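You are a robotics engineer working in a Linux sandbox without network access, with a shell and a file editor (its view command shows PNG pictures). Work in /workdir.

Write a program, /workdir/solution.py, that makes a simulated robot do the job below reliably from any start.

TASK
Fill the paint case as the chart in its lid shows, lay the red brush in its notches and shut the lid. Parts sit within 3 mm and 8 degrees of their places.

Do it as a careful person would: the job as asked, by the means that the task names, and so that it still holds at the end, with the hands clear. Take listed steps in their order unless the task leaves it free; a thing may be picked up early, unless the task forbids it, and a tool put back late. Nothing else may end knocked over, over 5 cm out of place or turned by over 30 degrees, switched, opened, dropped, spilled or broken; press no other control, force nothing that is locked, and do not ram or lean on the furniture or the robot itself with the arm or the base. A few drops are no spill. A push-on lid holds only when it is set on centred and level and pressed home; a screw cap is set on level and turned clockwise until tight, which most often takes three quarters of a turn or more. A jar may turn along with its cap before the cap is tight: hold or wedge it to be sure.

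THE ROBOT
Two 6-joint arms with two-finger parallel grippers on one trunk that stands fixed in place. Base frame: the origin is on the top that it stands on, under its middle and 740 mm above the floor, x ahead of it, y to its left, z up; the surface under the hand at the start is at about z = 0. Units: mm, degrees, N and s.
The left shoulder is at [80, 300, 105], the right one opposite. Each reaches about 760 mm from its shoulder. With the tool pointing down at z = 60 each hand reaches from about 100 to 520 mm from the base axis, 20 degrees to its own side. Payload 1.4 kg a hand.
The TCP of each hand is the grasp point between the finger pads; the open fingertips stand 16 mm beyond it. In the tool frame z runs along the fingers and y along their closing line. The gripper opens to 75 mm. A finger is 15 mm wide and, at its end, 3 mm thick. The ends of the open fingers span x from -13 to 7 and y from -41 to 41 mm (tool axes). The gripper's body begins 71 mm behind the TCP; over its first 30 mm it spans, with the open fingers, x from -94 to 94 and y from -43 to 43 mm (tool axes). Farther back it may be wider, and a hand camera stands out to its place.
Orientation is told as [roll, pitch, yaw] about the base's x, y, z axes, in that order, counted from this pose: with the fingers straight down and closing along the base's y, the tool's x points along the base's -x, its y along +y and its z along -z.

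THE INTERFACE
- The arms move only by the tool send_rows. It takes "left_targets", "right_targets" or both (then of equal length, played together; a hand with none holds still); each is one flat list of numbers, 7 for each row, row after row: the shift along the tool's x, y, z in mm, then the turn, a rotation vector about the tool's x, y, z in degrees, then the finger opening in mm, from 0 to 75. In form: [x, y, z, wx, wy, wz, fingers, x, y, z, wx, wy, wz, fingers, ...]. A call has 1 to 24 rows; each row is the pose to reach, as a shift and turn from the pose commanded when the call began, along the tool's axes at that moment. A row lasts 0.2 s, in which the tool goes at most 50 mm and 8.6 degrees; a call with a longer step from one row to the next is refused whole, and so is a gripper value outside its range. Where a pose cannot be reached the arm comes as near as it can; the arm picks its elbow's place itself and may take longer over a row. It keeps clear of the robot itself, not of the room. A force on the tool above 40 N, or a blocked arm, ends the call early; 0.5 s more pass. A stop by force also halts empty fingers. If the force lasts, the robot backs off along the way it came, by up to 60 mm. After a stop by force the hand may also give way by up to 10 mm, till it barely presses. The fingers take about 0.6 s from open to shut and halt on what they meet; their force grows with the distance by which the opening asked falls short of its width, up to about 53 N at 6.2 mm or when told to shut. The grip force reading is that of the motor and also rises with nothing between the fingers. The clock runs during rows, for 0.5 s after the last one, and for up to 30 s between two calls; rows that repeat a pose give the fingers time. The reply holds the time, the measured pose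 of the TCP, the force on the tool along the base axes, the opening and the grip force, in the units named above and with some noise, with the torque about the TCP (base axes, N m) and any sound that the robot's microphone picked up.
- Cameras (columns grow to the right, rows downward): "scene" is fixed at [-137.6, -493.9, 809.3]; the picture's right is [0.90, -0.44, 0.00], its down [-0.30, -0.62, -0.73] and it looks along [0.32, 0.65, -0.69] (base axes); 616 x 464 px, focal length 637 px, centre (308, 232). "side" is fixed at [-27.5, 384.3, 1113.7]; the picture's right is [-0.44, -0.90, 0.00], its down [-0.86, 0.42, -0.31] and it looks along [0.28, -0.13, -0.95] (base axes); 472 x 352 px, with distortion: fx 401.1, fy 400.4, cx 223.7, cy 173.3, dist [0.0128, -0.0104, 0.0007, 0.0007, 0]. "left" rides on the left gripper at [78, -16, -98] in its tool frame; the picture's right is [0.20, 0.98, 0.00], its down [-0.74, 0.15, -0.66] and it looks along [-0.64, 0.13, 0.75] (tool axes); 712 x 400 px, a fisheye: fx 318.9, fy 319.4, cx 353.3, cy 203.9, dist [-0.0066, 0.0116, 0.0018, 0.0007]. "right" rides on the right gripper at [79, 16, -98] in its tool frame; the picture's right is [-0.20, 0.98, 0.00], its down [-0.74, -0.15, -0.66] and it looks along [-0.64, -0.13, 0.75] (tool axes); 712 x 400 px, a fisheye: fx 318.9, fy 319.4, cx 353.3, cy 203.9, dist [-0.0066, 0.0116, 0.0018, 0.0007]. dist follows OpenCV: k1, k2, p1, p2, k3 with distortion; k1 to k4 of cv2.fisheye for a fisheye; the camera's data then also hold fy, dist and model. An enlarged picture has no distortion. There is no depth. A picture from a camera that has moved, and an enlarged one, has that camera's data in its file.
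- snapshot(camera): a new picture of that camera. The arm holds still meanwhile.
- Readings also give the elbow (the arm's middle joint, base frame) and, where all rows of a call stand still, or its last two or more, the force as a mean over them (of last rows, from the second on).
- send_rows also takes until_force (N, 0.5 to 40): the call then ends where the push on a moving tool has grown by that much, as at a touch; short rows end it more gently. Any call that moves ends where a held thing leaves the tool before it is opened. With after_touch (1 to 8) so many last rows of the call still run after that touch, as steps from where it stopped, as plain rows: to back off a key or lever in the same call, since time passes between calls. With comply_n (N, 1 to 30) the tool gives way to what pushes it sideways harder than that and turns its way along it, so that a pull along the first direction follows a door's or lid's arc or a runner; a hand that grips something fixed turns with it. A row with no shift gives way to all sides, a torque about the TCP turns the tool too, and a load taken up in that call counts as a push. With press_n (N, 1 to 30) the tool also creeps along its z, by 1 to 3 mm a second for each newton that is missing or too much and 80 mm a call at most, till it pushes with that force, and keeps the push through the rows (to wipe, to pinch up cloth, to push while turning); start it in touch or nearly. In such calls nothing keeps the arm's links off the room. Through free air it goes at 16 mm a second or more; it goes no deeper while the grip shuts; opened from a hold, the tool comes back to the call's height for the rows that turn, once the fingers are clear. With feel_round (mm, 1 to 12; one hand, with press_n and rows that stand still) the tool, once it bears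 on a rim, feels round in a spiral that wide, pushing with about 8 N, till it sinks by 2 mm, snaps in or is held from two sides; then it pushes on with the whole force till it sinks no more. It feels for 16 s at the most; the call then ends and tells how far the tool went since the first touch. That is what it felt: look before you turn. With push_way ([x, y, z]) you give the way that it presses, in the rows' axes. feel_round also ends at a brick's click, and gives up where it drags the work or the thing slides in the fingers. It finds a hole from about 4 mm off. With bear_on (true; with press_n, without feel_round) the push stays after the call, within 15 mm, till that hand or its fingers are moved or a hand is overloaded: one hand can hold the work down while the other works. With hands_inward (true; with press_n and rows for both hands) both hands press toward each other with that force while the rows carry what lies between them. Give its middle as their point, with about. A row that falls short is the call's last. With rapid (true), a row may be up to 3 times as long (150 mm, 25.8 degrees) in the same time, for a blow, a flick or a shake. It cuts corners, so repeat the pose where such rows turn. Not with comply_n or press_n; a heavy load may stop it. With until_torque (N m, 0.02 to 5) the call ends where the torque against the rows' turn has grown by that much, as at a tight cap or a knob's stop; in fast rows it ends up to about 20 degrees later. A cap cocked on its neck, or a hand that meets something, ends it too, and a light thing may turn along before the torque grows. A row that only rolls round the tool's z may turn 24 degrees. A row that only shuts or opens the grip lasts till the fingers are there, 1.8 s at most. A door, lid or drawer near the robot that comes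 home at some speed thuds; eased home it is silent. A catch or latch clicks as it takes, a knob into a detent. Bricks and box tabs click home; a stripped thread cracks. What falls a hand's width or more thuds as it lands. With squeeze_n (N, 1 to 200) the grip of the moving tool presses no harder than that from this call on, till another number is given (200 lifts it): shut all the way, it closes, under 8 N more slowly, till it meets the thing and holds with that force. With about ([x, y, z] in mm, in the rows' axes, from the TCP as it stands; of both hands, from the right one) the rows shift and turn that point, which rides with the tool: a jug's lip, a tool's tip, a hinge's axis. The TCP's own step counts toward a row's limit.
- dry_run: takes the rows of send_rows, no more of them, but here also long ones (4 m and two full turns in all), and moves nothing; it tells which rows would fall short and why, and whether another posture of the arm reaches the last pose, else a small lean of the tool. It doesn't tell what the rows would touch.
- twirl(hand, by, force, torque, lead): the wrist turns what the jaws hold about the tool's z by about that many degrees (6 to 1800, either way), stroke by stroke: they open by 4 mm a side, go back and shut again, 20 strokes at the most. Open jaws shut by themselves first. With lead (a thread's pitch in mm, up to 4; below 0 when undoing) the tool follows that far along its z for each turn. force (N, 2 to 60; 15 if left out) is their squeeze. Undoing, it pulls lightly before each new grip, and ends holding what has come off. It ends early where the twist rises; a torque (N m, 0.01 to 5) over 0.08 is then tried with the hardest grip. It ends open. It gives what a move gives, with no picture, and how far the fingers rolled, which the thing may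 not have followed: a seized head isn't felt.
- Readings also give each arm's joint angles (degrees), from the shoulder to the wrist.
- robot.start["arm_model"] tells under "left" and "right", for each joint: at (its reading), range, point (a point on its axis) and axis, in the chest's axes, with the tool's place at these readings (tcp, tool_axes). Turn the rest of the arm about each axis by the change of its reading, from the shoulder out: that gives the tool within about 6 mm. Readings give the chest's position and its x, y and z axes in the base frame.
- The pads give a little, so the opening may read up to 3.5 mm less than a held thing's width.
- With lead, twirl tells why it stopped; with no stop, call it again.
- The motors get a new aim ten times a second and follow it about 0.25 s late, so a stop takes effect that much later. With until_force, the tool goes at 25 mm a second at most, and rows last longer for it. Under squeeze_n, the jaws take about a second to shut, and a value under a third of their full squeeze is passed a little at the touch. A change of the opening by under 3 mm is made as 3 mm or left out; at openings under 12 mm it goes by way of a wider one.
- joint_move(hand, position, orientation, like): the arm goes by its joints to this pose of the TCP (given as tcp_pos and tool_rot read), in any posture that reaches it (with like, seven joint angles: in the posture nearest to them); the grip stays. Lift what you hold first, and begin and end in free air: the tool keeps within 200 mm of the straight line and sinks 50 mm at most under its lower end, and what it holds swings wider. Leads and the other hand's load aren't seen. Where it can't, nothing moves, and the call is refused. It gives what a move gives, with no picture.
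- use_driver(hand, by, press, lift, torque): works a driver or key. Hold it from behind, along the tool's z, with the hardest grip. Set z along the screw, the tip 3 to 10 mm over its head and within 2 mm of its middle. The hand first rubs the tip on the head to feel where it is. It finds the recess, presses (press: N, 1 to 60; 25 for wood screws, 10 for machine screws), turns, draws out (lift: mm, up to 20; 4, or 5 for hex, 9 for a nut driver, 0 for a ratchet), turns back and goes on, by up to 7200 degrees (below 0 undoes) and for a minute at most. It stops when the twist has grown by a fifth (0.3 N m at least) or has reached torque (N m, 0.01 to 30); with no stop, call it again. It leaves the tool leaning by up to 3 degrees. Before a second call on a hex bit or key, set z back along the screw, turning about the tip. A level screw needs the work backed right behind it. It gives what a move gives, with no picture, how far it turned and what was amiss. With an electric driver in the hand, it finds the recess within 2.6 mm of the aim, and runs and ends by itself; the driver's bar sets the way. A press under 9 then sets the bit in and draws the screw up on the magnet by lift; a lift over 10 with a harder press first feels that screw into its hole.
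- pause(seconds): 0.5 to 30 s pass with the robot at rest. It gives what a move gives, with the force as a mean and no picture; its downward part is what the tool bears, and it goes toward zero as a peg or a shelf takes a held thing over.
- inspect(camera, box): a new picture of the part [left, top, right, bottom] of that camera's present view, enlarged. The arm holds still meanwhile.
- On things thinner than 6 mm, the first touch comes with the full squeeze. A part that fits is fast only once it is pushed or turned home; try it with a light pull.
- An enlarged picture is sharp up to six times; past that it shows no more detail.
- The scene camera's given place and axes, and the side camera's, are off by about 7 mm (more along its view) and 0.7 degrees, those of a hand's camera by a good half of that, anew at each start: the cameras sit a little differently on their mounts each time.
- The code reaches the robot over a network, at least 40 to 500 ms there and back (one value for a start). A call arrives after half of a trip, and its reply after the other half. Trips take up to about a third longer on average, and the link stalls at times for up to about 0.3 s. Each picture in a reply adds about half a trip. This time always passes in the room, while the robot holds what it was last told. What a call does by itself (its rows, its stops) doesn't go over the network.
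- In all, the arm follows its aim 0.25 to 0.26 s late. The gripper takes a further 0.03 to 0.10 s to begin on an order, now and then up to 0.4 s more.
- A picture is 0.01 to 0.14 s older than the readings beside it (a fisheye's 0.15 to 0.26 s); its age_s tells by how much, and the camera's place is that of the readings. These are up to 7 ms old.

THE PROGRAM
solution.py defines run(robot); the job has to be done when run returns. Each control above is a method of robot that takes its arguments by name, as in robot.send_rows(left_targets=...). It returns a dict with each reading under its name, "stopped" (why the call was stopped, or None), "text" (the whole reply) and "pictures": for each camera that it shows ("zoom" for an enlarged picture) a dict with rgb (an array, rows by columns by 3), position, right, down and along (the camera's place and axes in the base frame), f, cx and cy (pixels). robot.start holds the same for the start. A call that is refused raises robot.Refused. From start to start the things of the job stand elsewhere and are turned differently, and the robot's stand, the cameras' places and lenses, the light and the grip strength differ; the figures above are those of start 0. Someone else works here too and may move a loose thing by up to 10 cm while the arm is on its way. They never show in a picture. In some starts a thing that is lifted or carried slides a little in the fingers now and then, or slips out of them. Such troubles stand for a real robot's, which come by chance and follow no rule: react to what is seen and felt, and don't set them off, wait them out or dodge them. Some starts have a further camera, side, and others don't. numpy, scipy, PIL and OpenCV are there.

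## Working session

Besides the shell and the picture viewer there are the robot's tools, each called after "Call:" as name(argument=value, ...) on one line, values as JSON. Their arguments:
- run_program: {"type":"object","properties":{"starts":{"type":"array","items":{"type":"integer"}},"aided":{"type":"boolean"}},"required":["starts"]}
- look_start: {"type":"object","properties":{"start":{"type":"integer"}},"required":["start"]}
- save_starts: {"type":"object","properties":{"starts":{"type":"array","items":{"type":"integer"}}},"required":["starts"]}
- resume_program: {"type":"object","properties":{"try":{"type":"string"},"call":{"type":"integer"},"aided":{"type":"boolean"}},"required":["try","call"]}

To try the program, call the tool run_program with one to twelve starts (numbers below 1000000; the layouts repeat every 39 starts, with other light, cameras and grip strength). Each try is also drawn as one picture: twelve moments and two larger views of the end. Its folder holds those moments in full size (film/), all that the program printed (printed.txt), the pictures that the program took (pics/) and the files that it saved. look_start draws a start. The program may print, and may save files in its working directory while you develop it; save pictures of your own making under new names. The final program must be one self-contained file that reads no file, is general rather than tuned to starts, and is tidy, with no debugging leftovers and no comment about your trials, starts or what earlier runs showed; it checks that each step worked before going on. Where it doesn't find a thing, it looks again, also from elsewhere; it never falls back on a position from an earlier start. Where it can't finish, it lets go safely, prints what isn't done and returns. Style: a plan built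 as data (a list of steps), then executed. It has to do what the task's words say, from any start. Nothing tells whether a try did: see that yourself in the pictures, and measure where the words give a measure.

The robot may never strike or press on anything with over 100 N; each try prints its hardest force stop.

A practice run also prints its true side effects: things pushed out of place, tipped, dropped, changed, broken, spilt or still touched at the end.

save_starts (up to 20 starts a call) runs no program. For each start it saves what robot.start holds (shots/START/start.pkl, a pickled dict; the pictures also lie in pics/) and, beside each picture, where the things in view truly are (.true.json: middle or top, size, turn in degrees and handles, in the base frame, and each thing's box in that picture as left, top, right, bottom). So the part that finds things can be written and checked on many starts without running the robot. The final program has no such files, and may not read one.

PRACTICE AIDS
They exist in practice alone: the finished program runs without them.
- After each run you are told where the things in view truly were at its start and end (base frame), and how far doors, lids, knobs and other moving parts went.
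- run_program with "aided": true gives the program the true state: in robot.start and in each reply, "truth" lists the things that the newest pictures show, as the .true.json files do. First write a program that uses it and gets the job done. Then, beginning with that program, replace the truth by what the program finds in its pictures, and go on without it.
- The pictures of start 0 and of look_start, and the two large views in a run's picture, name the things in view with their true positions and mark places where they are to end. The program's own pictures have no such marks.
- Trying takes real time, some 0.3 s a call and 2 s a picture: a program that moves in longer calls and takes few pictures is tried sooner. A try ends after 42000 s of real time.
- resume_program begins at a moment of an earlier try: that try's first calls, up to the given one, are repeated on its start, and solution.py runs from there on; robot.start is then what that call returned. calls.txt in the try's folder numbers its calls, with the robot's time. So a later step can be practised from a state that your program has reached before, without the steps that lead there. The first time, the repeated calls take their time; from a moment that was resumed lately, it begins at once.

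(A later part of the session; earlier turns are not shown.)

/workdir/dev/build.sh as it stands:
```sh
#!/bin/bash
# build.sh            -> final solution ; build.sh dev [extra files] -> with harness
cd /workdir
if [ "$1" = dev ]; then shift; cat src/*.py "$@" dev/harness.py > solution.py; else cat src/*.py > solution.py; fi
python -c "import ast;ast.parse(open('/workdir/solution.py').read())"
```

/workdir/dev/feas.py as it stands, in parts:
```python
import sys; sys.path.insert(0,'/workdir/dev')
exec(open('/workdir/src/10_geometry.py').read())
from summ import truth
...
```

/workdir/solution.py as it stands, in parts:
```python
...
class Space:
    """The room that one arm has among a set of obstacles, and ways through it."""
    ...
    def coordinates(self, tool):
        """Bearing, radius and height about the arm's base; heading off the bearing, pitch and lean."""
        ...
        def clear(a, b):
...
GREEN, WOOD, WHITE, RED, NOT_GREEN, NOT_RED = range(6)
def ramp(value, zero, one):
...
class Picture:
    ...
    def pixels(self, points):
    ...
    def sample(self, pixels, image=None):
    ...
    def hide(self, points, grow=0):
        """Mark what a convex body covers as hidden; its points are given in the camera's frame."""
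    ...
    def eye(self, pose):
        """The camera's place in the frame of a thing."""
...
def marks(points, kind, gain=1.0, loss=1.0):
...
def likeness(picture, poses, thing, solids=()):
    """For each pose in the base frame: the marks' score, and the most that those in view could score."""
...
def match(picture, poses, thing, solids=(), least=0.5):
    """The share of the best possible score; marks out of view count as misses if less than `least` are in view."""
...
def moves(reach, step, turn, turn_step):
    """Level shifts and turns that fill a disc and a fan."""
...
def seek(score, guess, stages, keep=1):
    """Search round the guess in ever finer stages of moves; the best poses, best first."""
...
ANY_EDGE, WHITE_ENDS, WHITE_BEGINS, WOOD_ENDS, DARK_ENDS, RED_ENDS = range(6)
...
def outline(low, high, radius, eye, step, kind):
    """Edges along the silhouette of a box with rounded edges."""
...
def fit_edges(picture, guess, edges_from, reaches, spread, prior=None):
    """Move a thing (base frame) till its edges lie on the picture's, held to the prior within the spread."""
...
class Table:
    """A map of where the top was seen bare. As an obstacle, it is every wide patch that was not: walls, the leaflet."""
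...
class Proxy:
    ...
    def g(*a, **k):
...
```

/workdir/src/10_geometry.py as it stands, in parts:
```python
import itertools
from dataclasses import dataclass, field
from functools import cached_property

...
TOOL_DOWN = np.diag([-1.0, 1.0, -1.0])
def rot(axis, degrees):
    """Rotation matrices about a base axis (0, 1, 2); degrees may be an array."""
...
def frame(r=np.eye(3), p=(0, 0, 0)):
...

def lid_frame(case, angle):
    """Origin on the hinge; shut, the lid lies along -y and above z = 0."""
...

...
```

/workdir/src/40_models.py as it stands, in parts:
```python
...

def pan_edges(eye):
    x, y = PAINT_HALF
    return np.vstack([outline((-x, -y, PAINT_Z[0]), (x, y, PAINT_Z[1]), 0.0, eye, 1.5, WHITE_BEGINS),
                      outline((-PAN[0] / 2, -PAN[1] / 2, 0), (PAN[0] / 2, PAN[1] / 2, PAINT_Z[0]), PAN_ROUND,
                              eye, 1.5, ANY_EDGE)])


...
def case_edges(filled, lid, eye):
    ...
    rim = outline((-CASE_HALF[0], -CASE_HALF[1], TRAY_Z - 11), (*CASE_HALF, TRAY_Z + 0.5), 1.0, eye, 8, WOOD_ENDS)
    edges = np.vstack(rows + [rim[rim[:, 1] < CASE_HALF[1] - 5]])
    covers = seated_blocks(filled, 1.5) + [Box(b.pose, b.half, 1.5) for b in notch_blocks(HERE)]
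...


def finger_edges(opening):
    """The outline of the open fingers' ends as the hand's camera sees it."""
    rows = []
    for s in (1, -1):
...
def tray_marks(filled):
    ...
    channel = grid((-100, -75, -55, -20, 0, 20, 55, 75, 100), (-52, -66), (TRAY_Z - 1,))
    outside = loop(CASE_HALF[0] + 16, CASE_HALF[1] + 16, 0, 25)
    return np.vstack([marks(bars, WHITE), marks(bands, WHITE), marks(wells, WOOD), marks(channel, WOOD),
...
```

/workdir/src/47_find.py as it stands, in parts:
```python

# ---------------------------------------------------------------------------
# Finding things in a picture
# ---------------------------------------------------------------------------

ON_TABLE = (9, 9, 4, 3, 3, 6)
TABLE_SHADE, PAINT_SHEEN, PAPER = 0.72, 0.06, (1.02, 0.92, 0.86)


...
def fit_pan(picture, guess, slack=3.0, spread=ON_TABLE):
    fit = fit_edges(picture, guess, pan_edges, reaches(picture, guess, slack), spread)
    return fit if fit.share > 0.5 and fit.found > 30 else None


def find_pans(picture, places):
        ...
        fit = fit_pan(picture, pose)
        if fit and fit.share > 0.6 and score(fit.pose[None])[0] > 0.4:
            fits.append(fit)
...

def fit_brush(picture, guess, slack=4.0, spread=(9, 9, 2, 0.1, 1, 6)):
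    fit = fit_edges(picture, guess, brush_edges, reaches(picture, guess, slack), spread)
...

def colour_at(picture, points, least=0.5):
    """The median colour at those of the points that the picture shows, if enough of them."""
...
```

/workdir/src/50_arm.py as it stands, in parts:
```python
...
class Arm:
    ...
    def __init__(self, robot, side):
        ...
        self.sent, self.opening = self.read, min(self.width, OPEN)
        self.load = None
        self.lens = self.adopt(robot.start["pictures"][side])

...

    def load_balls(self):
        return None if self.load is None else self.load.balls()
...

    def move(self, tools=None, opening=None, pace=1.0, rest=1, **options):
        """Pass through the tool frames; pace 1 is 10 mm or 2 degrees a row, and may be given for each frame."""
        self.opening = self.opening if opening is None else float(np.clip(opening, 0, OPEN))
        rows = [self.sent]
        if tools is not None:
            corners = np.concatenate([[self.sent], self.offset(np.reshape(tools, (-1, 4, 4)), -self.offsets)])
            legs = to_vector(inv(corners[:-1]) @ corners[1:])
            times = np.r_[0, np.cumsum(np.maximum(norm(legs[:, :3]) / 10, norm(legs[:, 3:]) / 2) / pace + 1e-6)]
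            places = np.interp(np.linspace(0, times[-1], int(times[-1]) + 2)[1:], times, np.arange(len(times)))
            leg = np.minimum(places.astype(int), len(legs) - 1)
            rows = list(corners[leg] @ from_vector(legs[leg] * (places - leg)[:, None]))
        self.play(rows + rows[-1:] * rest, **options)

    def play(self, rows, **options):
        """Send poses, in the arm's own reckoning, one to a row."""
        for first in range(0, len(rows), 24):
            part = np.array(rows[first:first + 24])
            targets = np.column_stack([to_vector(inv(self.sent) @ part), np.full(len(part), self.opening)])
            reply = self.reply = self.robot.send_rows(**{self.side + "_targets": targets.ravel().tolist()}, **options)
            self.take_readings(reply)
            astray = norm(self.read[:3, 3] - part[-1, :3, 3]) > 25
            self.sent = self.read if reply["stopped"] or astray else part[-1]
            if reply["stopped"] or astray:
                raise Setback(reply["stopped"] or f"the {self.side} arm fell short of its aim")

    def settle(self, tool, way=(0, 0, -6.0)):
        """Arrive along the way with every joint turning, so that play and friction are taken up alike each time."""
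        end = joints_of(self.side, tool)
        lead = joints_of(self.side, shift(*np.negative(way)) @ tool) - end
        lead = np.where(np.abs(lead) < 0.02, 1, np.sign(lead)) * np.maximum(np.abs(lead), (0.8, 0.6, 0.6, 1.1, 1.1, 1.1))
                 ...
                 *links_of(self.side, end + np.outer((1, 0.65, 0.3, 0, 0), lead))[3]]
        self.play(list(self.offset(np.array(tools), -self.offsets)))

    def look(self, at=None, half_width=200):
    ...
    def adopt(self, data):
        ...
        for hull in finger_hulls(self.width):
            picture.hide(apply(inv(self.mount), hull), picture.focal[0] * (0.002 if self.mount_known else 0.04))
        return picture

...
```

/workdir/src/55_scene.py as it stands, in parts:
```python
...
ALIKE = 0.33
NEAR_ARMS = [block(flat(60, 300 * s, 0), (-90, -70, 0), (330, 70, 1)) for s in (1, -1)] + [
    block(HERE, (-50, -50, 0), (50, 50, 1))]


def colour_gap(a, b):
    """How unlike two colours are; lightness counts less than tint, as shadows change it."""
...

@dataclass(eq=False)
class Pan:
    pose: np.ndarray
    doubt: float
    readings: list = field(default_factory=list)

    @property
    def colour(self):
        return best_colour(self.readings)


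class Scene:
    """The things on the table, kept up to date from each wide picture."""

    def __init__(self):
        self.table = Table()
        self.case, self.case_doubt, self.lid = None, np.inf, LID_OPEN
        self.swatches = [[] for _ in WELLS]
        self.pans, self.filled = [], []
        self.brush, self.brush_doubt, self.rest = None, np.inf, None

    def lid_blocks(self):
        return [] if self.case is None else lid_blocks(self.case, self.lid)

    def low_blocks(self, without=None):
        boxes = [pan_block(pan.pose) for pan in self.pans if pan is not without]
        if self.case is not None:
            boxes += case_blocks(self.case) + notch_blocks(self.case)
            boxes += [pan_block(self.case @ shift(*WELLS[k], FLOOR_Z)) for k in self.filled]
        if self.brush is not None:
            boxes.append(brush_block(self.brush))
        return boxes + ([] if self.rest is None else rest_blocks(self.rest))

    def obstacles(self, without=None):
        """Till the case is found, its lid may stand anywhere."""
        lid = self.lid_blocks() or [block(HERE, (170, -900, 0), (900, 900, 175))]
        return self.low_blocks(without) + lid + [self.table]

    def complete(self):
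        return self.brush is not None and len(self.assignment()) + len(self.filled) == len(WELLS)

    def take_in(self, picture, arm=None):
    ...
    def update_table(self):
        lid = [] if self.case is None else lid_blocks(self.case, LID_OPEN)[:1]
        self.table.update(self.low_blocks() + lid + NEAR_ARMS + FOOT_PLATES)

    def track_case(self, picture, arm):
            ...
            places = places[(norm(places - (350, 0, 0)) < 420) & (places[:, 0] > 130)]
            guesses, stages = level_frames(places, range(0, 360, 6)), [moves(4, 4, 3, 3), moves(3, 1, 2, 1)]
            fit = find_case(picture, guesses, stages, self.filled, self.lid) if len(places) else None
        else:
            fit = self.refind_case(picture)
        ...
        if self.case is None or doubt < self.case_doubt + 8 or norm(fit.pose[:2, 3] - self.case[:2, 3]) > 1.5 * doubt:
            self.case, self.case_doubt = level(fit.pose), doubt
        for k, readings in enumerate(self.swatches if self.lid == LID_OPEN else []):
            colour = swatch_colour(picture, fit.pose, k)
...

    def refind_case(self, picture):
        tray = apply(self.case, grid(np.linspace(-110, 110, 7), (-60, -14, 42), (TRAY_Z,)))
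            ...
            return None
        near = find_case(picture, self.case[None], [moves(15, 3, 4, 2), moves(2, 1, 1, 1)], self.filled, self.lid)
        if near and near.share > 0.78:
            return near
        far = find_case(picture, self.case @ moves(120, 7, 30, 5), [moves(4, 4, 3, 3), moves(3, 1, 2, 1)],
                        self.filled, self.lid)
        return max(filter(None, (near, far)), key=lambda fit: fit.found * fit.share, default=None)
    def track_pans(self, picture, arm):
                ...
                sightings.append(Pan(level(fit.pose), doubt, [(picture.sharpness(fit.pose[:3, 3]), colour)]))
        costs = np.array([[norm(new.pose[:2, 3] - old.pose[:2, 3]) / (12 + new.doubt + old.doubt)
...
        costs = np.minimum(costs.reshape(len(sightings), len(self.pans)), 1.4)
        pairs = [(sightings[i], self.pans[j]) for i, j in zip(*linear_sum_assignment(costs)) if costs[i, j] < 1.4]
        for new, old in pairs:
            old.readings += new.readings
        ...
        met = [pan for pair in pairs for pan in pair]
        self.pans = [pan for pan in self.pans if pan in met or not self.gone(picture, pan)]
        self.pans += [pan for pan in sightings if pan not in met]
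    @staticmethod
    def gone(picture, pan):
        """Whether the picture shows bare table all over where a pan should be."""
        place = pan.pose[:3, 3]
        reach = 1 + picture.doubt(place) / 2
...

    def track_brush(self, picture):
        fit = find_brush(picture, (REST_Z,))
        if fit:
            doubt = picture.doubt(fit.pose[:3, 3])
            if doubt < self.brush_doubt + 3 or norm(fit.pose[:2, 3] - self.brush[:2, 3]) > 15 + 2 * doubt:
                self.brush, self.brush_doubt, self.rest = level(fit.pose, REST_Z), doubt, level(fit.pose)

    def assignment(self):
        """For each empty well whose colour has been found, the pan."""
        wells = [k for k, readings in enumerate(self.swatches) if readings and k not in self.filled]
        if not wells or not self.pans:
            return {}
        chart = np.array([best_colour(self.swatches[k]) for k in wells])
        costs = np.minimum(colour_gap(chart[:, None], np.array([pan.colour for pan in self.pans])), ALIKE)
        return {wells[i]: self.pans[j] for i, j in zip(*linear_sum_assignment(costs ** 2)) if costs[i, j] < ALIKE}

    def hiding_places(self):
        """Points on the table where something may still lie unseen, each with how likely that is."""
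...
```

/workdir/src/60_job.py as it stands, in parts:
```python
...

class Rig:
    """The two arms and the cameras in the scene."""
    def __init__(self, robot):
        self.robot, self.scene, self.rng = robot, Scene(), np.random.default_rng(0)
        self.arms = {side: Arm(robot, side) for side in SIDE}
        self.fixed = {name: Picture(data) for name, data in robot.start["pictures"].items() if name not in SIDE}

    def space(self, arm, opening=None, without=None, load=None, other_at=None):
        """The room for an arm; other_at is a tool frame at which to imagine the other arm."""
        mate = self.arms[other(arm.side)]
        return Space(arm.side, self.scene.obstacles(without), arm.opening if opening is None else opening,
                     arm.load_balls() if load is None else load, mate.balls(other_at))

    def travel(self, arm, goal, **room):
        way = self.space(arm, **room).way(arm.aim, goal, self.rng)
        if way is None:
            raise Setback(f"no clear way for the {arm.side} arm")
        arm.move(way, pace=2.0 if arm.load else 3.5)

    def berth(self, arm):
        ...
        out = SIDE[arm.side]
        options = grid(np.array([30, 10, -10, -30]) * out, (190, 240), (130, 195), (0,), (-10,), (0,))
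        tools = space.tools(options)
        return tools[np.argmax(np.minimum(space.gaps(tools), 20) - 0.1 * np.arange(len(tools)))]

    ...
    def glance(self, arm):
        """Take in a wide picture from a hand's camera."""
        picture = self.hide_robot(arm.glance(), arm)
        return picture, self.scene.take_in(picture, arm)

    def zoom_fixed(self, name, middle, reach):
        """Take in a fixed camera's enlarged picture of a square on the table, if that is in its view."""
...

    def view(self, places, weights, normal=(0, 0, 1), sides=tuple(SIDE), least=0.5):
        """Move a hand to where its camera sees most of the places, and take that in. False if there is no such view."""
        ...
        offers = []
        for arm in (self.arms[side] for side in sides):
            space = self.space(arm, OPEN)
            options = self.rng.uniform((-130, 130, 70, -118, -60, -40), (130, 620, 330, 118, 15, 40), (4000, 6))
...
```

```bash
cd /workdir; python - <<'E'
p='src/50_arm.py';s=open(p).read()
a=s.index('    def move(self');b=s.index('    def settle')
s=s[:a]+'''    def move(self, tools=None, opening=None, pace=1.0, rest=1, **options):
        """Pass through the tool frames; pace 1 is 10 mm or 2 degrees a row. opening may be given for each frame."""
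        opening = np.clip(self.opening if opening is None else opening, 0, OPEN)
        rows, openings = [self.sent], np.atleast_1d(opening)
        if tools is not None:
            corners = np.concatenate([[self.sent], self.offset(np.reshape(tools, (-1, 4, 4)), -self.offsets)])
            legs = to_vector(inv(corners[:-1]) @ corners[1:])
            times = np.r_[0, np.cumsum(np.maximum(norm(legs[:, :3]) / 10, norm(legs[:, 3:]) / 2) / pace + 1e-6)]
            places = np.interp(np.linspace(0, times[-1], int(times[-1]) + 2)[1:], times, np.arange(len(times)))
            leg = np.minimum(places.astype(int), len(legs) - 1)
            rows = list(corners[leg] @ from_vector(legs[leg] * (places - leg)[:, None]))
            openings = np.interp(places, np.arange(1, len(times)), np.broadcast_to(opening, len(legs)))
        self.play(rows + rows[-1:] * rest, np.r_[openings, [openings[-1]] * rest], **options)

    def play(self, rows, openings, **options):
        """Send poses, in the arm's own reckoning, one to a row."""
        for first in range(0, len(rows), 24):
            part, self.opening = np.array(rows[first:first + 24]), openings[first:first + 24][-1]
            targets = np.column_stack([to_vector(inv(self.sent) @ part), openings[first:first + 24]])
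            reply = self.robot.send_rows(**{self.side + "_targets": targets.ravel().tolist()}, **options)
            self.take_readings(reply)
            astray = norm(self.read[:3, 3] - part[-1, :3, 3]) > 25
            self.sent = self.read if reply["stopped"] or astray else part[-1]
            if reply["stopped"] or astray:
                raise Setback(reply["stopped"] or f"the {self.side} arm fell short of its aim")
            if self.load and self.width < self.load.width - 4:
                raise Setback(f"the {self.load.part.NAME} left the {self.side} hand")

'''+s[b:]
s=s.replace('''        self.play(list(self.offset(np.array(tools), -self.offsets)))
''','''        self.play(list(self.offset(np.array(tools), -self.offsets)), np.full(len(tools), self.opening))

    def lower(self, point, height, up):
        """Sink, by the readings, till a point in the tool's frame is down at a height along up."""
        for _ in range(3):
            left = apply(self.tool, point) @ up - height
            if left < 0.7:
                break
            self.move(shift(*-min(left, 8.0) * up) @ self.aim, pace=0.3)
''')
s=s.replace('''            picture.hide(apply(inv(self.mount), hull), picture.focal[0] * (0.002 if self.mount_known else 0.04))
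''','''            picture.hide(apply(inv(self.mount), hull), picture.focal[0] * (0.002 if self.mount_known else 0.04))
''')
open(p,'w').write(s)

p='src/40_models.py';s=open(p).read()
s=s.replace('''def pan_edges(eye):
    x, y = PAINT_HALF
    return np.vstack([outline((-x, -y, PAINT_Z[0]), (x, y, PAINT_Z[1]), 0.0, eye, 1.5, WHITE_BEGINS),
                      outline((-PAN[0] / 2, -PAN[1] / 2, 0), (PAN[0] / 2, PAN[1] / 2, PAINT_Z[0]), PAN_ROUND,
                              eye, 1.5, ANY_EDGE)])
''','''def paint_edges(eye, step):
    x, y = PAINT_HALF
    return outline((-x, -y, PAINT_Z[0]), (x, y, PAINT_Z[1]), 0.0, eye, step, WHITE_BEGINS)


def pan_edges(eye, painted=True):
    """The outline of a pan, and of its paint unless that faces away or is as white as the pan."""
    body = outline(PAN * (-0.5, -0.5, 0), (PAN[0] / 2, PAN[1] / 2, PAINT_Z[0]), PAN_ROUND, eye, 1.5, ANY_EDGE)
    return np.vstack([body, paint_edges(eye, 1.5)]) if painted and eye[2] > PAN[2] else body
''')
s=s.replace('''    edges = np.vstack(rows + [rim[rim[:, 1] < CASE_HALF[1] - 5]])
    covers = seated_blocks(filled, 1.5) + [Box(b.pose, b.half, 1.5) for b in notch_blocks(HERE)]
    return edges[in_sight(edges[:, :3], eye, covers + lid_blocks(HERE, lid))]
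''','''    edges = np.vstack(rows + [rim[rim[:, 1] < CASE_HALF[1] - 5]])
    covers = seated_blocks(filled, 1.5) + [Box(b.pose, b.half, 1.5) for b in notch_blocks(HERE)]
    rows = [edges[in_sight(edges[:, :3], eye, covers)]]
    for seat in (np.r_[WELLS[k], FLOOR_Z] for k in filled):
        rows.append(paint_edges(eye - seat, 7) + np.r_[seat, np.zeros(7)])
    edges = np.vstack(rows)
    return edges[in_sight(edges[:, :3], eye, lid_blocks(HERE, lid))]
''')
s=s.replace('''    outside = loop(CASE_HALF[0] + 16''','''    paints = [(x + dx, y + dy, FLOOR_Z + PAN[2] + 1.5) for x, y in (WELLS[k] for k in filled)
              for dx, dy in grid((-7, 7), (-12, 12))]
    outside = loop(CASE_HALF[0] + 16''') if False else s
s+='''

def shut_edges(eye):
    return outline((-CASE_HALF[0], -CASE_HALF[1], 0), (*CASE_HALF, HINGE[2] + LID_OUTER), 1.0, eye, 4, WOOD_ENDS)


SHUT_MARKS = np.vstack([marks(grid(np.linspace(-116, 116, 14), np.linspace(-74, 74, 9), (HINGE[2] + LID_OUTER + 1,)), WOOD),
                        marks(loop(CASE_HALF[0] + 7, CASE_HALF[1] + 7, HINGE[2] + LID_OUTER, 10), GREEN, 1.0, 0.3)])
'''
open(p,'w').write(s)

p='src/47_find.py';s=open(p).read()
s=s.replace('''    fit = fit_edges(picture, guess, pan_edges, reaches(picture, guess, slack), spread)
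    return fit if fit.share > 0.5 and fit.found > 30 else None
''','''    paint = colour_at(picture, apply(guess, PAINT_SPOTS), 0.2)
    wall = picture.sample(picture.pixels(apply(guess, loop(12, 18, 7, 6))))[:, 1]
    painted = paint is None or np.ptp(paint) > 0.2 * paint[1] or paint[1] < 0.97 * np.percentile(wall, 70)
    fits = [fit_edges(picture, guess, partial(pan_edges, painted=mode), reaches(picture, guess, slack), spread)
            for mode in {True, painted}]
    return max((fit for fit in fits if fit.share > 0.5 and fit.found > 22), key=lambda fit: fit.share, default=None)
''') if False else s
s=s.replace('''    fit = fit_edges(picture, guess, pan_edges, reaches(picture, guess, slack), spread)
    return fit if fit.share > 0.5 and fit.found > 30 else None
''','''    """A pan's fit near a guess, or None. White paint shows no edge, so it is also tried without."""
    for painted in (True, False):
        fit = fit_edges(picture, guess, partial(pan_edges, painted=painted), reaches(picture, guess, slack), spread)
        if fit.share > 0.62 and fit.found > 22:
            return fit
    return None
''')
s=s.replace('if fit and fit.share > 0.6 and score','if fit and score')
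s=s.replace('''def colour_at(''','''def find_shut_case(picture, guess):
    """The fit of the case with its lid down, or None."""
    guess = seek(lambda poses: likeness(picture, poses, SHUT_MARKS)[0], guess, [moves(40, 4, 9, 3), moves(3, 1, 2, 1)])[0]
    fit = fit_edges(picture, guess, shut_edges, reaches(picture, guess, 6), (9, 9, 2, 1, 1, 5))
    covered = match(picture, fit.pose[None], SHUT_MARKS[SHUT_MARKS[:, 3] == WOOD], least=0.3)[0] > 0.7
    return fit if covered and fit.share > 0.65 and fit.found > 30 and tilt_of(fit.pose) < 3 else None


def colour_at(''')
open(p,'w').write(s)
p='src/10_geometry.py';s=open(p).read()
s=s.replace('from functools import cached_property','from functools import cached_property, partial')
open(p,'w').write(s)

p='src/55_scene.py';s=open(p).read()
a=s.index('@dataclass(eq=False)\nclass Pan');b=s.index('class Scene')
s=s[:a]+s[b:]
s=s.replace('''NEAR_ARMS = [block(flat(60, 300 * s, 0), (-90, -70, 0), (330, 70, 1)) for s in (1, -1)] + [
    block(HERE, (-50, -50, 0), (50, 50, 1))]
''','')
a=s.index('def colour_gap');b=s.index('class Scene')
colour=s[a:b];s=s[:a]+s[b:]
s=s.replace('''    def __init__(self):
        self.table = Table()
''','''    def __init__(self, trodden):
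        self.table, self.trodden = Table(), trodden
''')
s=s.replace('''        self.brush, self.brush_doubt, self.rest = None, np.inf, None
''','''        self.brush, self.rest, self.brush_laid = None, None, False
''')
s=s.replace('''        boxes = [pan_block(pan.pose) for pan in self.pans if pan is not without]
''','''        boxes = [part.block(part.pose) for part in self.pans + [self.brush] if part and part is not without
                 and part.pose is not None]
''')
s=s.replace('''        if self.brush is not None:
            boxes.append(brush_block(self.brush))
''','')
s=s.replace('lid + NEAR_ARMS + FOOT_PLATES','lid + self.trodden + FOOT_PLATES')
s=s.replace('''        return self.brush is not None and len(self.assignment()) + len(self.filled) == len(WELLS)
''','''        return self.brush and len(self.assignment()) + len(self.filled) == len(WELLS)
''')
s=s.replace('''        costs = np.array([[norm(new.pose[:2, 3] - old.pose[:2, 3]) / (12 + new.doubt + old.doubt)
                           + 2 * colour_gap(new.colour, old.colour) for old in self.pans] for new in sightings])
        costs = np.minimum(costs.reshape(len(sightings), len(self.pans)), 1.4)
        pairs = [(sightings[i], self.pans[j]) for i, j in zip(*linear_sum_assignment(costs)) if costs[i, j] < 1.4]
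''','''        lying = [pan for pan in self.pans if pan.pose is not None]
        costs = np.array([[norm(new.pose[:2, 3] - old.pose[:2, 3]) / (12 + new.doubt + old.doubt)
                           + 2 * colour_gap(new.colour, old.colour) for old in lying] for new in sightings])
        costs = np.minimum(costs.reshape(len(sightings), len(lying)), 1.4)
        pairs = [(sightings[i], lying[j]) for i, j in zip(*linear_sum_assignment(costs)) if costs[i, j] < 1.4]
''')
s=s.replace('if pan in met or not self.gone(picture, pan)]','if pan in met or pan not in lying or not self.gone(picture, pan)]')
a=s.index('    def track_brush');b=s.index('    def assignment')
s=s[:a]+'''    def track_brush(self, picture):
        if self.brush_laid or self.brush and self.brush.pose is None:
            return
        fit = find_brush(picture, (REST_Z,) if self.brush is None and self.rest is None else (REST_Z, BRUSH_RADIUS))
        if fit is None:
            if self.brush and self.gone(picture, self.brush):
                self.brush = None
            return
        place, known = fit.pose[:3, 3], self.brush
        doubt = picture.doubt(place)
        if known is None or doubt < known.doubt + 3 or norm(place[:2] - known.pose[:2, 3]) > 15 + 2 * doubt:
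            on_rest = place[2] > (REST_Z + BRUSH_RADIUS) / 2
            self.brush = known or Brush(fit.pose, doubt)
            self.brush.pose, self.brush.doubt = level(fit.pose, REST_Z if on_rest else BRUSH_RADIUS), doubt
            self.rest = level(fit.pose) if on_rest else self.rest

'''+s[b:]
s=s.replace('''    def gone(picture, pan):
        """Whether the picture shows bare table all over where a pan should be."""
        place = pan.pose[:3, 3]''','''    def gone(picture, part):
        """Whether the picture shows bare table all over where a part should be."""
        place = part.pose[:3, 3] * (1, 1, 0)''')
open(p,'w').write(s)
open('src/52_parts.py','w').write('''

# ---------------------------------------------------------------------------
# The parts that are moved
# ---------------------------------------------------------------------------

'''+colour+'''@dataclass
class Grip:
    """The tool's frame in a part's frame, the width between the pads, and how much such a grip is liked."""
    tool: np.ndarray
    width: float
    liking: float


def grip_frame(heading, pitch, lowest):
    """A tool frame with the pads' ends over the origin and the fingers' lowest corner at a height."""
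    r = rot(2, heading) @ rot(1, pitch) @ TOOL_DOWN
    corners = np.array([(TIP_FRONT, 0, TIP_Z), (TIP_BACK, 0, TIP_Z), (-13, 0, 6)]) @ r.T
    x, y, _ = r @ (-1, 0, 12)
    return frame(r, (-x, -y, lowest - corners[:, 2].min()))


PITCHES = (-60, -50, -40, -30, -20, -10, 0, 10, 20, 30, 40)


@dataclass(eq=False)
class Pan:
    """pose is None while a hand holds it; doubt tells how far off it may be."""
    pose: np.ndarray
    doubt: float
    readings: list = field(default_factory=list)

    NAME, SQUEEZE = "pan", 30
    BALLS = balls(grid((-12, 0, 12), (-18, 0, 18), (0, 15)), 0)
    block, fit = staticmethod(pan_block), staticmethod(fit_pan)

    @property
    def colour(self):
        return best_colour(self.readings)

    def grips(self):
        lowest = 7.0 if self.pose[2, 3] < 1.5 else 8.5
        return [Grip(grip_frame(90 * k, pitch, lowest), PAN[1 - k % 2], -2.0 * (k % 2) - 0.06 * abs(pitch + 5))
                for k in range(4) for pitch in PITCHES]

    def locate(self, picture):
        guess = seek(lambda poses: likeness(picture, poses, PAN_MARKS, PAN_SOLID)[0], self.pose,
                     [moves(9, 3, 10, 5), moves(2, 1, 4, 2)])[0] if self.pose[2, 3] < 1.5 else self.pose
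        return fit_pan(picture, guess, 2.5, (5, 5, 5, 4, 4, 4))


@dataclass(eq=False)
class Brush:
    """Its x runs from the middle toward the bristles."""
    pose: np.ndarray
    doubt: float

    NAME, SQUEEZE = "brush", 20
    BALLS = balls(line((-74, 0, 0), (74, 0, 0), 12), BRUSH_RADIUS)
    block, fit = staticmethod(brush_block), staticmethod(fit_brush)

    def grips(self):
        lowest = -min(5.5, self.pose[2, 3] - 1.3)
        return [Grip(shift(x) @ grip_frame(heading, pitch, lowest), 2 * BRUSH_RADIUS, -0.06 * abs(pitch) - 0.1 * abs(x))
                for heading in (0, 180) for pitch in PITCHES for x in (-15, 0, 15)]

    def locate(self, picture):
        guess = seek(lambda poses: likeness(picture, poses, BRUSH_MARKS)[0], self.pose,
                     [moves(10, 2, 6, 2), moves(2, 1, 1, 1)])[0]
        return fit_brush(picture, guess, 2.5)


@dataclass
class Load:
    """A part in a hand; held is its frame in the tool's."""
    part: object
    held: np.ndarray
    width: float

    def balls(self):
        return np.column_stack([apply(self.held, self.part.BALLS[:, :3]), self.part.BALLS[:, 3]])
''')

p='src/60_job.py';s=open(p).read()
s=s.replace('''        self.robot, self.scene, self.rng = robot, Scene(), np.random.default_rng(0)
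        self.arms = {side: Arm(robot, side) for side in SIDE}
''','''        self.robot, self.rng = robot, np.random.default_rng(0)
        self.arms = {side: Arm(robot, side) for side in SIDE}
        self.scene = Scene([arm.shadow() for arm in self.arms.values()] + [block(HERE, (-50, -50, 0), (50, 50, 1))])
''')
s=s.replace('''        options = grid(np.array([30, 10, -10, -30]) * out, (190, 240), (130, 195), (0,), (-10,), (0,))
        tools = space.tools(options)
''','''        tools = space.tools([(bearing * out, radius, z, 0, pitch, 0) for bearing in (30, 10, -10, -30)
                             for radius in (190, 240) for z, pitch in ((130, -10), (205, -25))])
''')
s=s.replace('''        picture = self.hide_robot(arm.glance(), arm)
''','''        picture = self.hide_robot(arm.glance(), arm)
        if arm.load:
            arm.hide_load(picture, 6.0)
''')
s=s.replace('''    def travel(self, arm, goal, **room):
        way = self.space(arm, **room).way(arm.aim, goal, self.rng)
        if way is None:
            raise Setback(f"no clear way for the {arm.side} arm")
        arm.move(way, pace=2.0 if arm.load else 3.5)
''','''    def travel(self, arm, goal, opening=None, wary=False):
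        """Go to a tool frame by a clear way. If wary, stop short of it to see that the case has stayed put."""
        opening = arm.opening if opening is None else opening
        way = self.space(arm, arm.width if arm.load else max(opening, arm.opening)).way(arm.aim, goal, self.rng)
        if way is None:
            raise Setback(f"no clear way for the {arm.side} arm")
        pace = 2.0 if arm.load else 3.5
        far = np.flatnonzero(norm(way[:, :3, 3] - goal[:3, 3]) > 90)
        if wary and len(far) > 3:
            arm.move(way[:far[-1] + 1], opening, pace)
            case, way = self.scene.case, way[far[-1] + 1:]
            self.glance(arm)
            if shifted(case, self.scene.case):
                raise Moved("the case")
        arm.move(way, opening, pace)
''')
s=s.replace('''class Rig:''','''class Moved(Setback):
    """Something is not where it was, and the plan for it has to be made anew."""

    def __init__(self, what):
        super().__init__(f"{what} was not where it had been")


def shifted(before, after, period=360):
    return norm(before[:2, 3] - after[:2, 3]) > 16 or abs(wrap(yaw_of(before) - yaw_of(after), period)) > 9


class Rig:''')
s=s.replace('''        return Space(arm.side, self.scene.obstacles(without), arm.opening if opening is None else opening,
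                     arm.load_balls() if load is None else load, mate.balls(other_at))
''','''        return Space(arm.side, self.scene.obstacles(without), opening, arm.load_balls() if loaded else None,
                     mate.balls(other_at))
''').replace('def space(self, arm, opening=None, without=None, load=None, other_at=None):','def space(self, arm, opening, without=None, other_at=None, loaded=True):')
s=s.replace('''        for arm in (self.arms[side] for side in sides):
            space = self.space(arm, OPEN)''','''        for arm in (arm for arm in self.arms.values() if not arm.load and not arm.at_lid):
            space = self.space(arm, OPEN)''').replace(', sides=tuple(SIDE), least',', least')
open(p,'w').write(s)
p='src/50_arm.py';s=open(p).read()
s=s.replace('        self.load = None\n','        self.load, self.at_lid = None, None\n')
s=s.replace('''    def load_balls(self):''','''    def shadow(self):
        """The strip of table under the arm."""
        base = arm_base(self.side)
        x, y = self.tool[:2, 3] - base[:2]
        return block(flat(*base[:2], np.degrees(np.arctan2(y, x))), (-90, -70, 0), (np.hypot(x, y), 70, 1))

    def hide_load(self, picture, pad):
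        picture.hide(apply(inv(self.mount), self.load.part.block(self.load.held, pad).corners()), 1)

    def load_balls(self):''')
open(p,'w').write(s)
E
cat > src/62_carry.py <<'E'


# ---------------------------------------------------------------------------
# Choosing how to move a part
# ---------------------------------------------------------------------------

GAPE, STANDOFF = 16.0, (60.0, 35.0)


@dataclass
class Move:
    rating: float
    arm: Arm
    grip: Grip
    goal: np.ndarray


def rate_stops(space, tools):
    """How well a hand can come down to each tool frame, by its clearance and its joints' room; -inf if not at all."""
    stops = np.array([shift(z=z) @ tools for z in (0.0, 7.0, STANDOFF[-1])])
    room = joint_room(joints_of(space.side, stops)).min(0)
    ratings = np.full(len(tools), -np.inf)
    worth = np.flatnonzero(room > 4)
    if len(worth):
        down, low, high = space.gaps(stops[:, worth]).reshape(3, -1)
        gap = np.minimum(low, high)
        reach = norm(tools[worth, :2, 3] - arm_base(space.side)[:2])
        rating = np.minimum(gap, 9) + 0.4 * np.minimum(room[worth], 14) - 0.008 * reach - 2 * np.maximum(4 - gap, 0)
        ratings[worth] = np.where((down > 0.3) & (gap > 1.5), rating, -np.inf)
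    return ratings


def release_opening(width):
    """Between two seated pans the fingers have little room."""
    return width + (7.0 if width == PAN[0] else 12.0)


def free_arms(rig):
    """Each arm that may pick something up, with where the other one will be meanwhile."""
    for arm in rig.arms.values():
        mate = rig.arms[other(arm.side)]
        if arm.at_lid is None:
            yield arm, rig.berth(mate) if mate.at_lid is None else mate.at_lid


def ways_to_pick(rig, part):
    """For each free arm: the other arm's place, and the rated grips by which it can take the part, best first."""
    grips = part.grips()
    for arm, other_at in free_arms(rig):
        rated = []
        for width in {grip.width for grip in grips}:
            some = [grip for grip in grips if grip.width == width]
            ratings = rate_stops(rig.space(arm, width + GAPE, part, other_at, False), part.pose @ [g.tool for g in some])
            rated += [(rating + grip.liking, grip) for rating, grip in zip(ratings, some) if rating > -np.inf]
        yield arm, other_at, sorted(rated, key=lambda pair: -pair[0])


def ways_to_move(rig, part, goals, most_grips=99):
    """The ways in which one hand can bring a part to one of the goals, best first."""
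    found = []
    for arm, other_at, rated in ways_to_pick(rig, part):
        for rating, grip in rated[:most_grips]:
            ratings = rate_stops(rig.space(arm, release_opening(grip.width), part, other_at, False), goals @ grip.tool)
            found += [Move(rating + more, arm, grip, goal) for more, goal in zip(ratings, goals) if more > -np.inf]
    return sorted(found, key=lambda move: -move.rating)


def free_spots(rig, part, count):
    """Level frames on bare table, well away from everything, the nearer ones to the part first."""
    scene = rig.scene
    places = np.column_stack([rig.rng.uniform((90, -450), (520, 450), (700, 2)), np.zeros(700)])
    size = part.block(HERE).half[:2].max()
    gaps = [o.distance(places) for o in scene.low_blocks(part) + FOOT_PLATES]
    gaps += [o.distance(places) - 50 for o in POSTS + [scene.table]] + [scene.table.at(scene.table.to_edge, places) - 40]
    gaps += [o.distance(places + (0, 0, z)) - 45 for o in lid_blocks(scene.case, LID_OPEN) for z in (0, 150)]
    places = places[(np.min(gaps, 0) > size + 22) & scene.table.at(scene.table.bare, places)]
    middle = (part.pose[:3, 3] + (280, 0, 0)) / 2
    places = places[np.argsort(norm(places - middle) * rig.rng.uniform(0.4, 1, len(places)))[:count]]
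    height = BRUSH_RADIUS if isinstance(part, Brush) else 0.0
    return frame(rot(2, rig.rng.uniform(0, 360, len(places))), places + (0, 0, height))


def ways_to_set_aside(rig, part):
    spots = free_spots(rig, part, 12)
    return ways_to_move(rig, part, (spots[:, None] @ frame(rot(2, np.arange(0, 360, 60)))).reshape(-1, 4, 4), 5)


def way_by_table(rig, part, goals):
    """A move to a free spot from which one more move brings the part to a goal, or None."""
    found, tried, lying = [], [], part.pose
    for move in ways_to_set_aside(rig, part):
        if len(tried) < 14 and sum(norm(move.goal[:2, 3] - spot[:2, 3]) < 1 for spot in tried) < 3:
            tried.append(move.goal)
            part.pose = move.goal
            found += [(move.rating + 2 * onward.rating, move) for onward in ways_to_move(rig, part, goals)[:1]]
            part.pose = lying
            if len(found) > 3:
                break
    return max(found, key=lambda pair: pair[0], default=(0, None))[1]


# ---------------------------------------------------------------------------
# Picking up and putting down
# ---------------------------------------------------------------------------

def raised(rig, arm, tool, opening, heights, without=None):
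    """The tool frame lifted by the first of the heights that leaves it room."""
    tools = np.array([shift(z=z) @ tool for z in heights])
    room = np.minimum(rig.space(arm, opening, without).gaps(tools), 2 * joint_room(joints_of(arm.side, tools)))
    return tools[np.argmax(np.minimum(room, 10) - 0.01 * np.arange(len(tools)))]


def look_closely(rig, arm, part):
    """Measure a lying part from near by; gives its frame as this hand sees it."""
    picture = arm.look(apply(part.pose, (0, 0, 8)), 145 if isinstance(part, Pan) else 260)
    fit = part.locate(picture)
    if fit is None:
        raise Moved(f"the {part.NAME}")
    if isinstance(part, Pan) and part.pose[2, 3] < 1.5 and tilt_of(part.pose) < 1:
        arm.learn_level(picture, fit)
    return fit.pose


def pick(rig, part, move, still_wanted=lambda: True):
    arm, grip, scene = move.arm, move.grip, rig.scene
    mate, opening = rig.arms[other(arm.side)], grip.width + GAPE
    if mate.at_lid is None:
        rig.park(mate)
    planned, case = part.pose, scene.case
    rig.travel(arm, raised(rig, arm, planned @ grip.tool, opening, STANDOFF), opening, wary=near_lid(scene, planned))
    rig.glance(arm)
    if part not in scene.pans + [scene.brush] or shifted(planned, part.pose, 180) or not still_wanted():
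        raise Moved(f"the {part.NAME}")
    if shifted(case, scene.case):
        raise Moved("the case")
    if abs(wrap(yaw_of(part.pose) - yaw_of(planned))) > 90:
        if isinstance(part, Brush):
            raise Moved("the brush")
        part.pose = part.pose @ flat(0, 0, 180)
    arm.settle(shift(z=16) @ part.pose @ grip.tool)
    pose = look_closely(rig, arm, part)
    arm.settle(pose @ grip.tool @ inv(arm.tool) @ arm.aim, (0, 0, -9.0))
    arm.move(opening=0, squeeze_n=part.SQUEEZE)
    if abs(arm.width + 1 - grip.width) > 3:
        arm.move(opening=opening)
        raise Setback(f"the fingers did not close on the {part.NAME}")
    arm.load, part.pose = Load(part, inv(arm.tool) @ pose, arm.width), None
    arm.move(raised(rig, arm, arm.aim, arm.width, (33.0, 25.0)), pace=1.2)


def near_lid(scene, pose):
    return min(box.distance(pose[:3, 3] + (0, 0, 100)) for box in scene.lid_blocks()) < 170


def measure_load(arm):
    """Take a close picture and find the held part in it."""
    load = arm.load
    picture = arm.look(arm.tool[:3, 3], 190 if isinstance(load.part, Pan) else 260)
    closing = np.abs(load.held[1, :3]) > 0.7
    spread = np.r_[np.where(closing, 0.5, 3.0), np.where(closing, 6.0, 1.0)]
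    if isinstance(load.part, Brush):
        spread[3] = 0.1
    fits = []
    for slide in sorted(grid((0, -3, 3), (0,), (0, 3), (0,), (0, -10, 10), (0,)), key=norm):
        guess = arm.tool @ shift(z=12) @ from_vector(slide) @ shift(z=-12) @ load.held
        fits += filter(None, [load.part.fit(picture, guess, 2.0, spread)])
        if fits and fits[-1].share > 0.85:
            break
    if not fits:
        raise Setback(f"the {load.part.NAME} is not seen in the hand")
    load.held = inv(arm.tool) @ max(fits, key=lambda fit: fit.share * fit.found).pose
    arm.hide_load(picture, 0.7)
    return picture


def let_go(rig, arm, opening):
    """Open the fingers and lift them clear."""
    load, arm.load = arm.load, None
    load.part.pose, load.part.doubt = arm.tool @ load.held, 6.0
    arm.move(opening=opening)
    arm.move([shift(z=12) @ arm.aim, raised(rig, arm, arm.aim, opening, (32.0, 24.0))], pace=0.8)


def set_down(rig, arm, goal):
    """Stand the held part on the table."""
    rig.travel(arm, raised(rig, arm, goal @ inv(arm.load.held), arm.width, (33.0, 25.0)))
    measure_load(arm)
    part, held = arm.load.part, arm.load.held
    arm.move(shift(z=5) @ goal @ inv(held), pace=0.8)
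    arm.lower(held[:3, 3], goal[2, 3] - 1.0, np.array([0, 0, 1.0]))
    let_go(rig, arm, arm.width + GAPE)
    part.pose = level(part.pose, goal[2, 3])
    rig.glance(arm)


# ---------------------------------------------------------------------------
# Putting parts into the case
# ---------------------------------------------------------------------------

def measure_case(rig, arm, picture):
    """The case's frame as this hand sees it in a close picture."""
    scene = rig.scene
    fit = find_case(picture, scene.case[None], NEAR_STAGES, scene.filled, scene.lid)
    if fit is None:
        raise Moved("the case")
    arm.learn_level(picture, fit)
    scene.place_case(fit.pose, 4.0)
    return fit.pose


def approach(rig, arm, goals):
    """Bring the held part over the one of the goals (in the case's frame) that suits its grip, and give that goal."""
    scene, held = rig.scene, arm.load.held
    rig.park(rig.arms[other(arm.side)])
    ratings = rate_stops(rig.space(arm, arm.width + 3, loaded=False), shift(z=2) @ scene.case @ goals @ inv(held))
    if ratings.max() == -np.inf:
        raise Awkward(f"the {arm.load.part.NAME} cannot be put in as it is held")
    goal, case = goals[ratings.argmax()], scene.case
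    rig.travel(arm, raised(rig, arm, case @ goal @ inv(held), arm.width, (30.0, 24.0)), wary=True)
    rig.glance(arm)
    if shifted(case, scene.case):
        raise Moved("the case")
    return goal


def seat_pan(rig, arm, well):
    """Tilt the pan, dip its low corner into the well, slide that into the well's corner, and level it going down."""
    turned = approach(rig, arm, well_goals(well))
    if turned[0, 0] < 0:
        arm.load.held = arm.load.held @ flat(0, 0, 180)
    mouth = shift(*WELLS[well], TRAY_Z)
    signs = np.where(apply(inv(rig.scene.case @ mouth), arm_base(arm.side))[:2] < 0, -1.0, 1.0)
    corner, push = np.r_[signs * PAN[:2] / 2, 0], np.full(2, 3.5)

    def posed(gaps, z, tilt):
        r = rot(1, 6.0 * tilt * signs[0]) @ rot(0, -4.5 * tilt * signs[1])
        return frame(r, np.r_[signs * (np.array(WELL_HALF) - gaps), z]) @ shift(*-corner)

    def measure():
        place = measure_case(rig, arm, measure_load(arm)) @ mouth
        pan = inv(place) @ arm.tool @ arm.load.held
        low = apply(pan, corner)
        return place, pan, WELL_HALF - signs * low[:2], low[2]

    place, pan, gaps, height = measure()
    for _ in range(4):
        way = place[:3, :3] @ np.r_[3 * signs, -6]
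        for n in range(6):
            hover = posed(2.2, 3.5 if height < 12 else 7.0, 1.0)
            aim = place @ hover @ inv(place @ pan) @ arm.aim
            arm.settle(between(arm.aim, aim, [1.0 if n < 2 else 0.6])[0] if height > 1 else aim, way)
            place, pan, gaps, height = measure()
            turn = to_vector(inv(hover) @ pan)[3:]
            if 0.9 < gaps.min() and gaps.max() < 3.8 and 0.5 < height < 9 and abs(turn[2]) < 0.6 and norm(turn) < 1.6:
                break
        arm.lower(apply(arm.load.held, corner), (place[:3, 3] - 2.0 * place[:3, 2]) @ place[:3, 2], place[:3, 2])
        lag = inv(place @ posed(gaps, -2.0, 1.0)) @ arm.aim
        stages = (posed(-push, -2.2, 1.0), posed(-push, -4.5, 0.75), posed(-push / 3, -7.0, 0.0))
        arm.move([place @ stage @ lag for stage in stages], pace=0.25)
        place, pan, gaps, height = measure()
        if pan[2, 3] < -2.0 and tilt_of(pan) < 4 and np.abs(pan[:2, 3]).max() < 1.8:
            break
        push = np.clip(push + np.where(gaps > 0.8, 2.0, np.where(gaps < -0.5, -0.7, 0)), 2, 7)
        arm.move(shift(z=9) @ arm.tool, pace=0.5)
        place, pan, gaps, height = measure()
    else:
        raise Awkward("the pan did not go into its well")
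    part = arm.load.part
    let_go(rig, arm, release_opening(PAN[np.abs(arm.load.held[1, :2]).argmax()]))
    confirm_seat(rig, arm, part, well)


def confirm_seat(rig, arm, part, well):
    scene, seat = rig.scene, shift(*WELLS[well], FLOOR_Z)
    part.pose = scene.case @ seat
    picture = arm.look(part.pose[:3, 3], 190)
    scene.filled.append(well)
    try:
        case = measure_case(rig, arm, picture)
    finally:
        scene.filled.remove(well)
    pan = find_lodged_pan(picture, case, seat)
    if pan is not None and sits(pan, seat):
        scene.filled.append(well)
        scene.pans.remove(part)
    else:
        part.pose = part.pose if pan is None else scene.case @ pan
        raise Setback("the pan does not sit in its well")


def lay_in_notches(rig, arm):
    scene, brush = rig.scene, arm.load.part
    goal = approach(rig, arm, BRUSH_GOALS)
    height = 14.0
    for _ in range(8):
        place = measure_case(rig, arm, measure_load(arm)) @ goal
        off = inv(place) @ arm.tool @ arm.load.held
        ends = apply(off, [(-NOTCH_X, 0, 0), (NOTCH_X, 0, 0)])
        if abs(off[0, 3]) < 1.2 and np.abs(ends[:, 1]).max() < 1.5 and np.ptp(ends[:, 2]) < 2.5 and off[2, 3] < 11:
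            break
        upright = frame(rot(0, np.degrees(np.arctan2(off[2, 1], off[2, 2]))), (0, 0, height))
        arm.settle(place @ upright @ inv(place @ off) @ arm.aim)
        height = 8.5
    arm.lower(arm.load.held[:3, 3], (place[:3, 3] + 0.5 * place[:3, 2]) @ place[:3, 2], place[:3, 2])
    let_go(rig, arm, release_opening(2 * BRUSH_RADIUS))
    brush.pose = scene.case @ goal
    picture = arm.look(brush.pose[:3, 3], 260)
    fit = brush.locate(picture)
    if fit is None:
        raise Setback("the brush is not seen in its notches")
    picture.hide(apply(inv(picture.pose), brush_block(fit.pose, 1.0).corners()))
    laid = inv(measure_case(rig, arm, picture)) @ fit.pose
    brush.pose = scene.case @ level(laid, max(laid[2, 3], LAID_Z))
    x, y, z = (inv(goal) @ laid)[:3, 3]
    scene.brush_laid = abs(x) < 2.3 and abs(y) < 2.3 and z < 4 and abs(yaw_of(laid)) < 3
E
cat > src/64_lid.py <<'E'


# ---------------------------------------------------------------------------
# Turning the lid
# ---------------------------------------------------------------------------

@dataclass
class Fork:
    """A way to turn the lid with its top edge loosely between the open fingers, so that it can neither fall nor slam."""
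    arm: Arm
    x: float
    flip: int
    slant: float
    slopes: tuple

    OVERLAP, PLAY = 17.0, 9.0

    def at(self, case, angle):
        """The tool frame and the opening for a lid's angle. Below 10 degrees the lower finger slides out from under it."""
        slope = np.clip(angle, *self.slopes)
        edge = apply(lid_frame(HERE, max(angle, 0)), (self.x, -LID_LENGTH, LID_INNER))
        axes = frame(rot(0, -slope), edge)
        skew, thick = np.radians(slope - max(angle, 0)), LID_OUTER - LID_INNER
        depth = self.OVERLAP + thick * max(0.0, -np.sin(skew))
        inner, outer = min(0.0, depth * np.tan(skew)), thick / np.cos(skew) + depth * np.tan(skew)
        outer = max(outer, thick * np.cos(skew))
        inner -= self.PLAY * ramp(angle, 80, LID_OPEN)
        opening = min(OPEN, outer + self.PLAY - inner)
        tip = apply(axes, (0, depth, inner))
        if tip[2] < 14:
            tip = np.array([tip[0], edge[1] + (edge[2] - 14) / np.tan(np.radians(slope)) + 3 * min(angle, 0), 14])
        r = axes[:3, :3] @ rot(2, self.slant) @ rot(0, -90) @ rot(2, 90 + 90 * self.flip)
        return case @ frame(r, tip + axes[:3, 2] * opening / 2) @ shift(0, 0, -TIP_Z), opening

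    def sweep(self, case, start, end, step=4.0):
        angles = np.linspace(start, end, int(abs(end - start) / step) + 2)
        tools, openings = zip(*(self.at(case, angle) for angle in angles))
        return angles, np.array(tools), np.array(openings)

    def before(self, case, distance):
        """The tool frame drawn back from the open lid."""
        tool = self.at(case, LID_OPEN)[0]
        return shift(*case[:3, :3] @ rot(0, -np.clip(LID_OPEN, *self.slopes)) @ (0, -distance, 0)) @ tool


def ways_to_fork(rig, end, sides=tuple(SIDE)):
    """Rated forks that can turn the lid from open to the angle, best first."""
    scene, found = rig.scene, []
    for side in sides:
        arm = rig.arms[side]
        mate = rig.arms[other(side)]
        other_at = mate.balls(rig.berth(mate))
        for x, flip, slant, slopes in itertools.product(
                (-105, -92, 92, 105) + (-55, 55) * (end > 20), (-1, 1), (-60, -40, -20, 0, 20, 40, 60),
                ((45, 64), (45, 78), (45, 95), (52, 110))):
            fork = Fork(arm, x, flip, slant, slopes)
            angles, tools, openings = fork.sweep(scene.case, LID_OPEN, end, 14.0)
            tools = np.concatenate([[fork.before(scene.case, 45)], tools])
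            room = joint_room(joints_of(side, tools)).min()
            if room < 4:
                continue
            gap = Space(side, scene.low_blocks() + [scene.table], OPEN, None, other_at).gaps(shift(z=8) @ tools).min()
            for angle, tool, opening in list(zip(angles, tools[1:], openings))[::2] if gap > 3 else []:
                gap = min(gap, 9 + Space(side, lid_blocks(scene.case, max(angle, 0)), opening).gaps(tool)[0])
            if gap > 3:
                found.append((min(gap, 12) + 0.4 * min(room, 14) - 0.06 * abs(slant) + 0.04 * min(slopes[1], 95), fork))
    return [fork for _, fork in sorted(found, key=lambda pair: -pair[0])]


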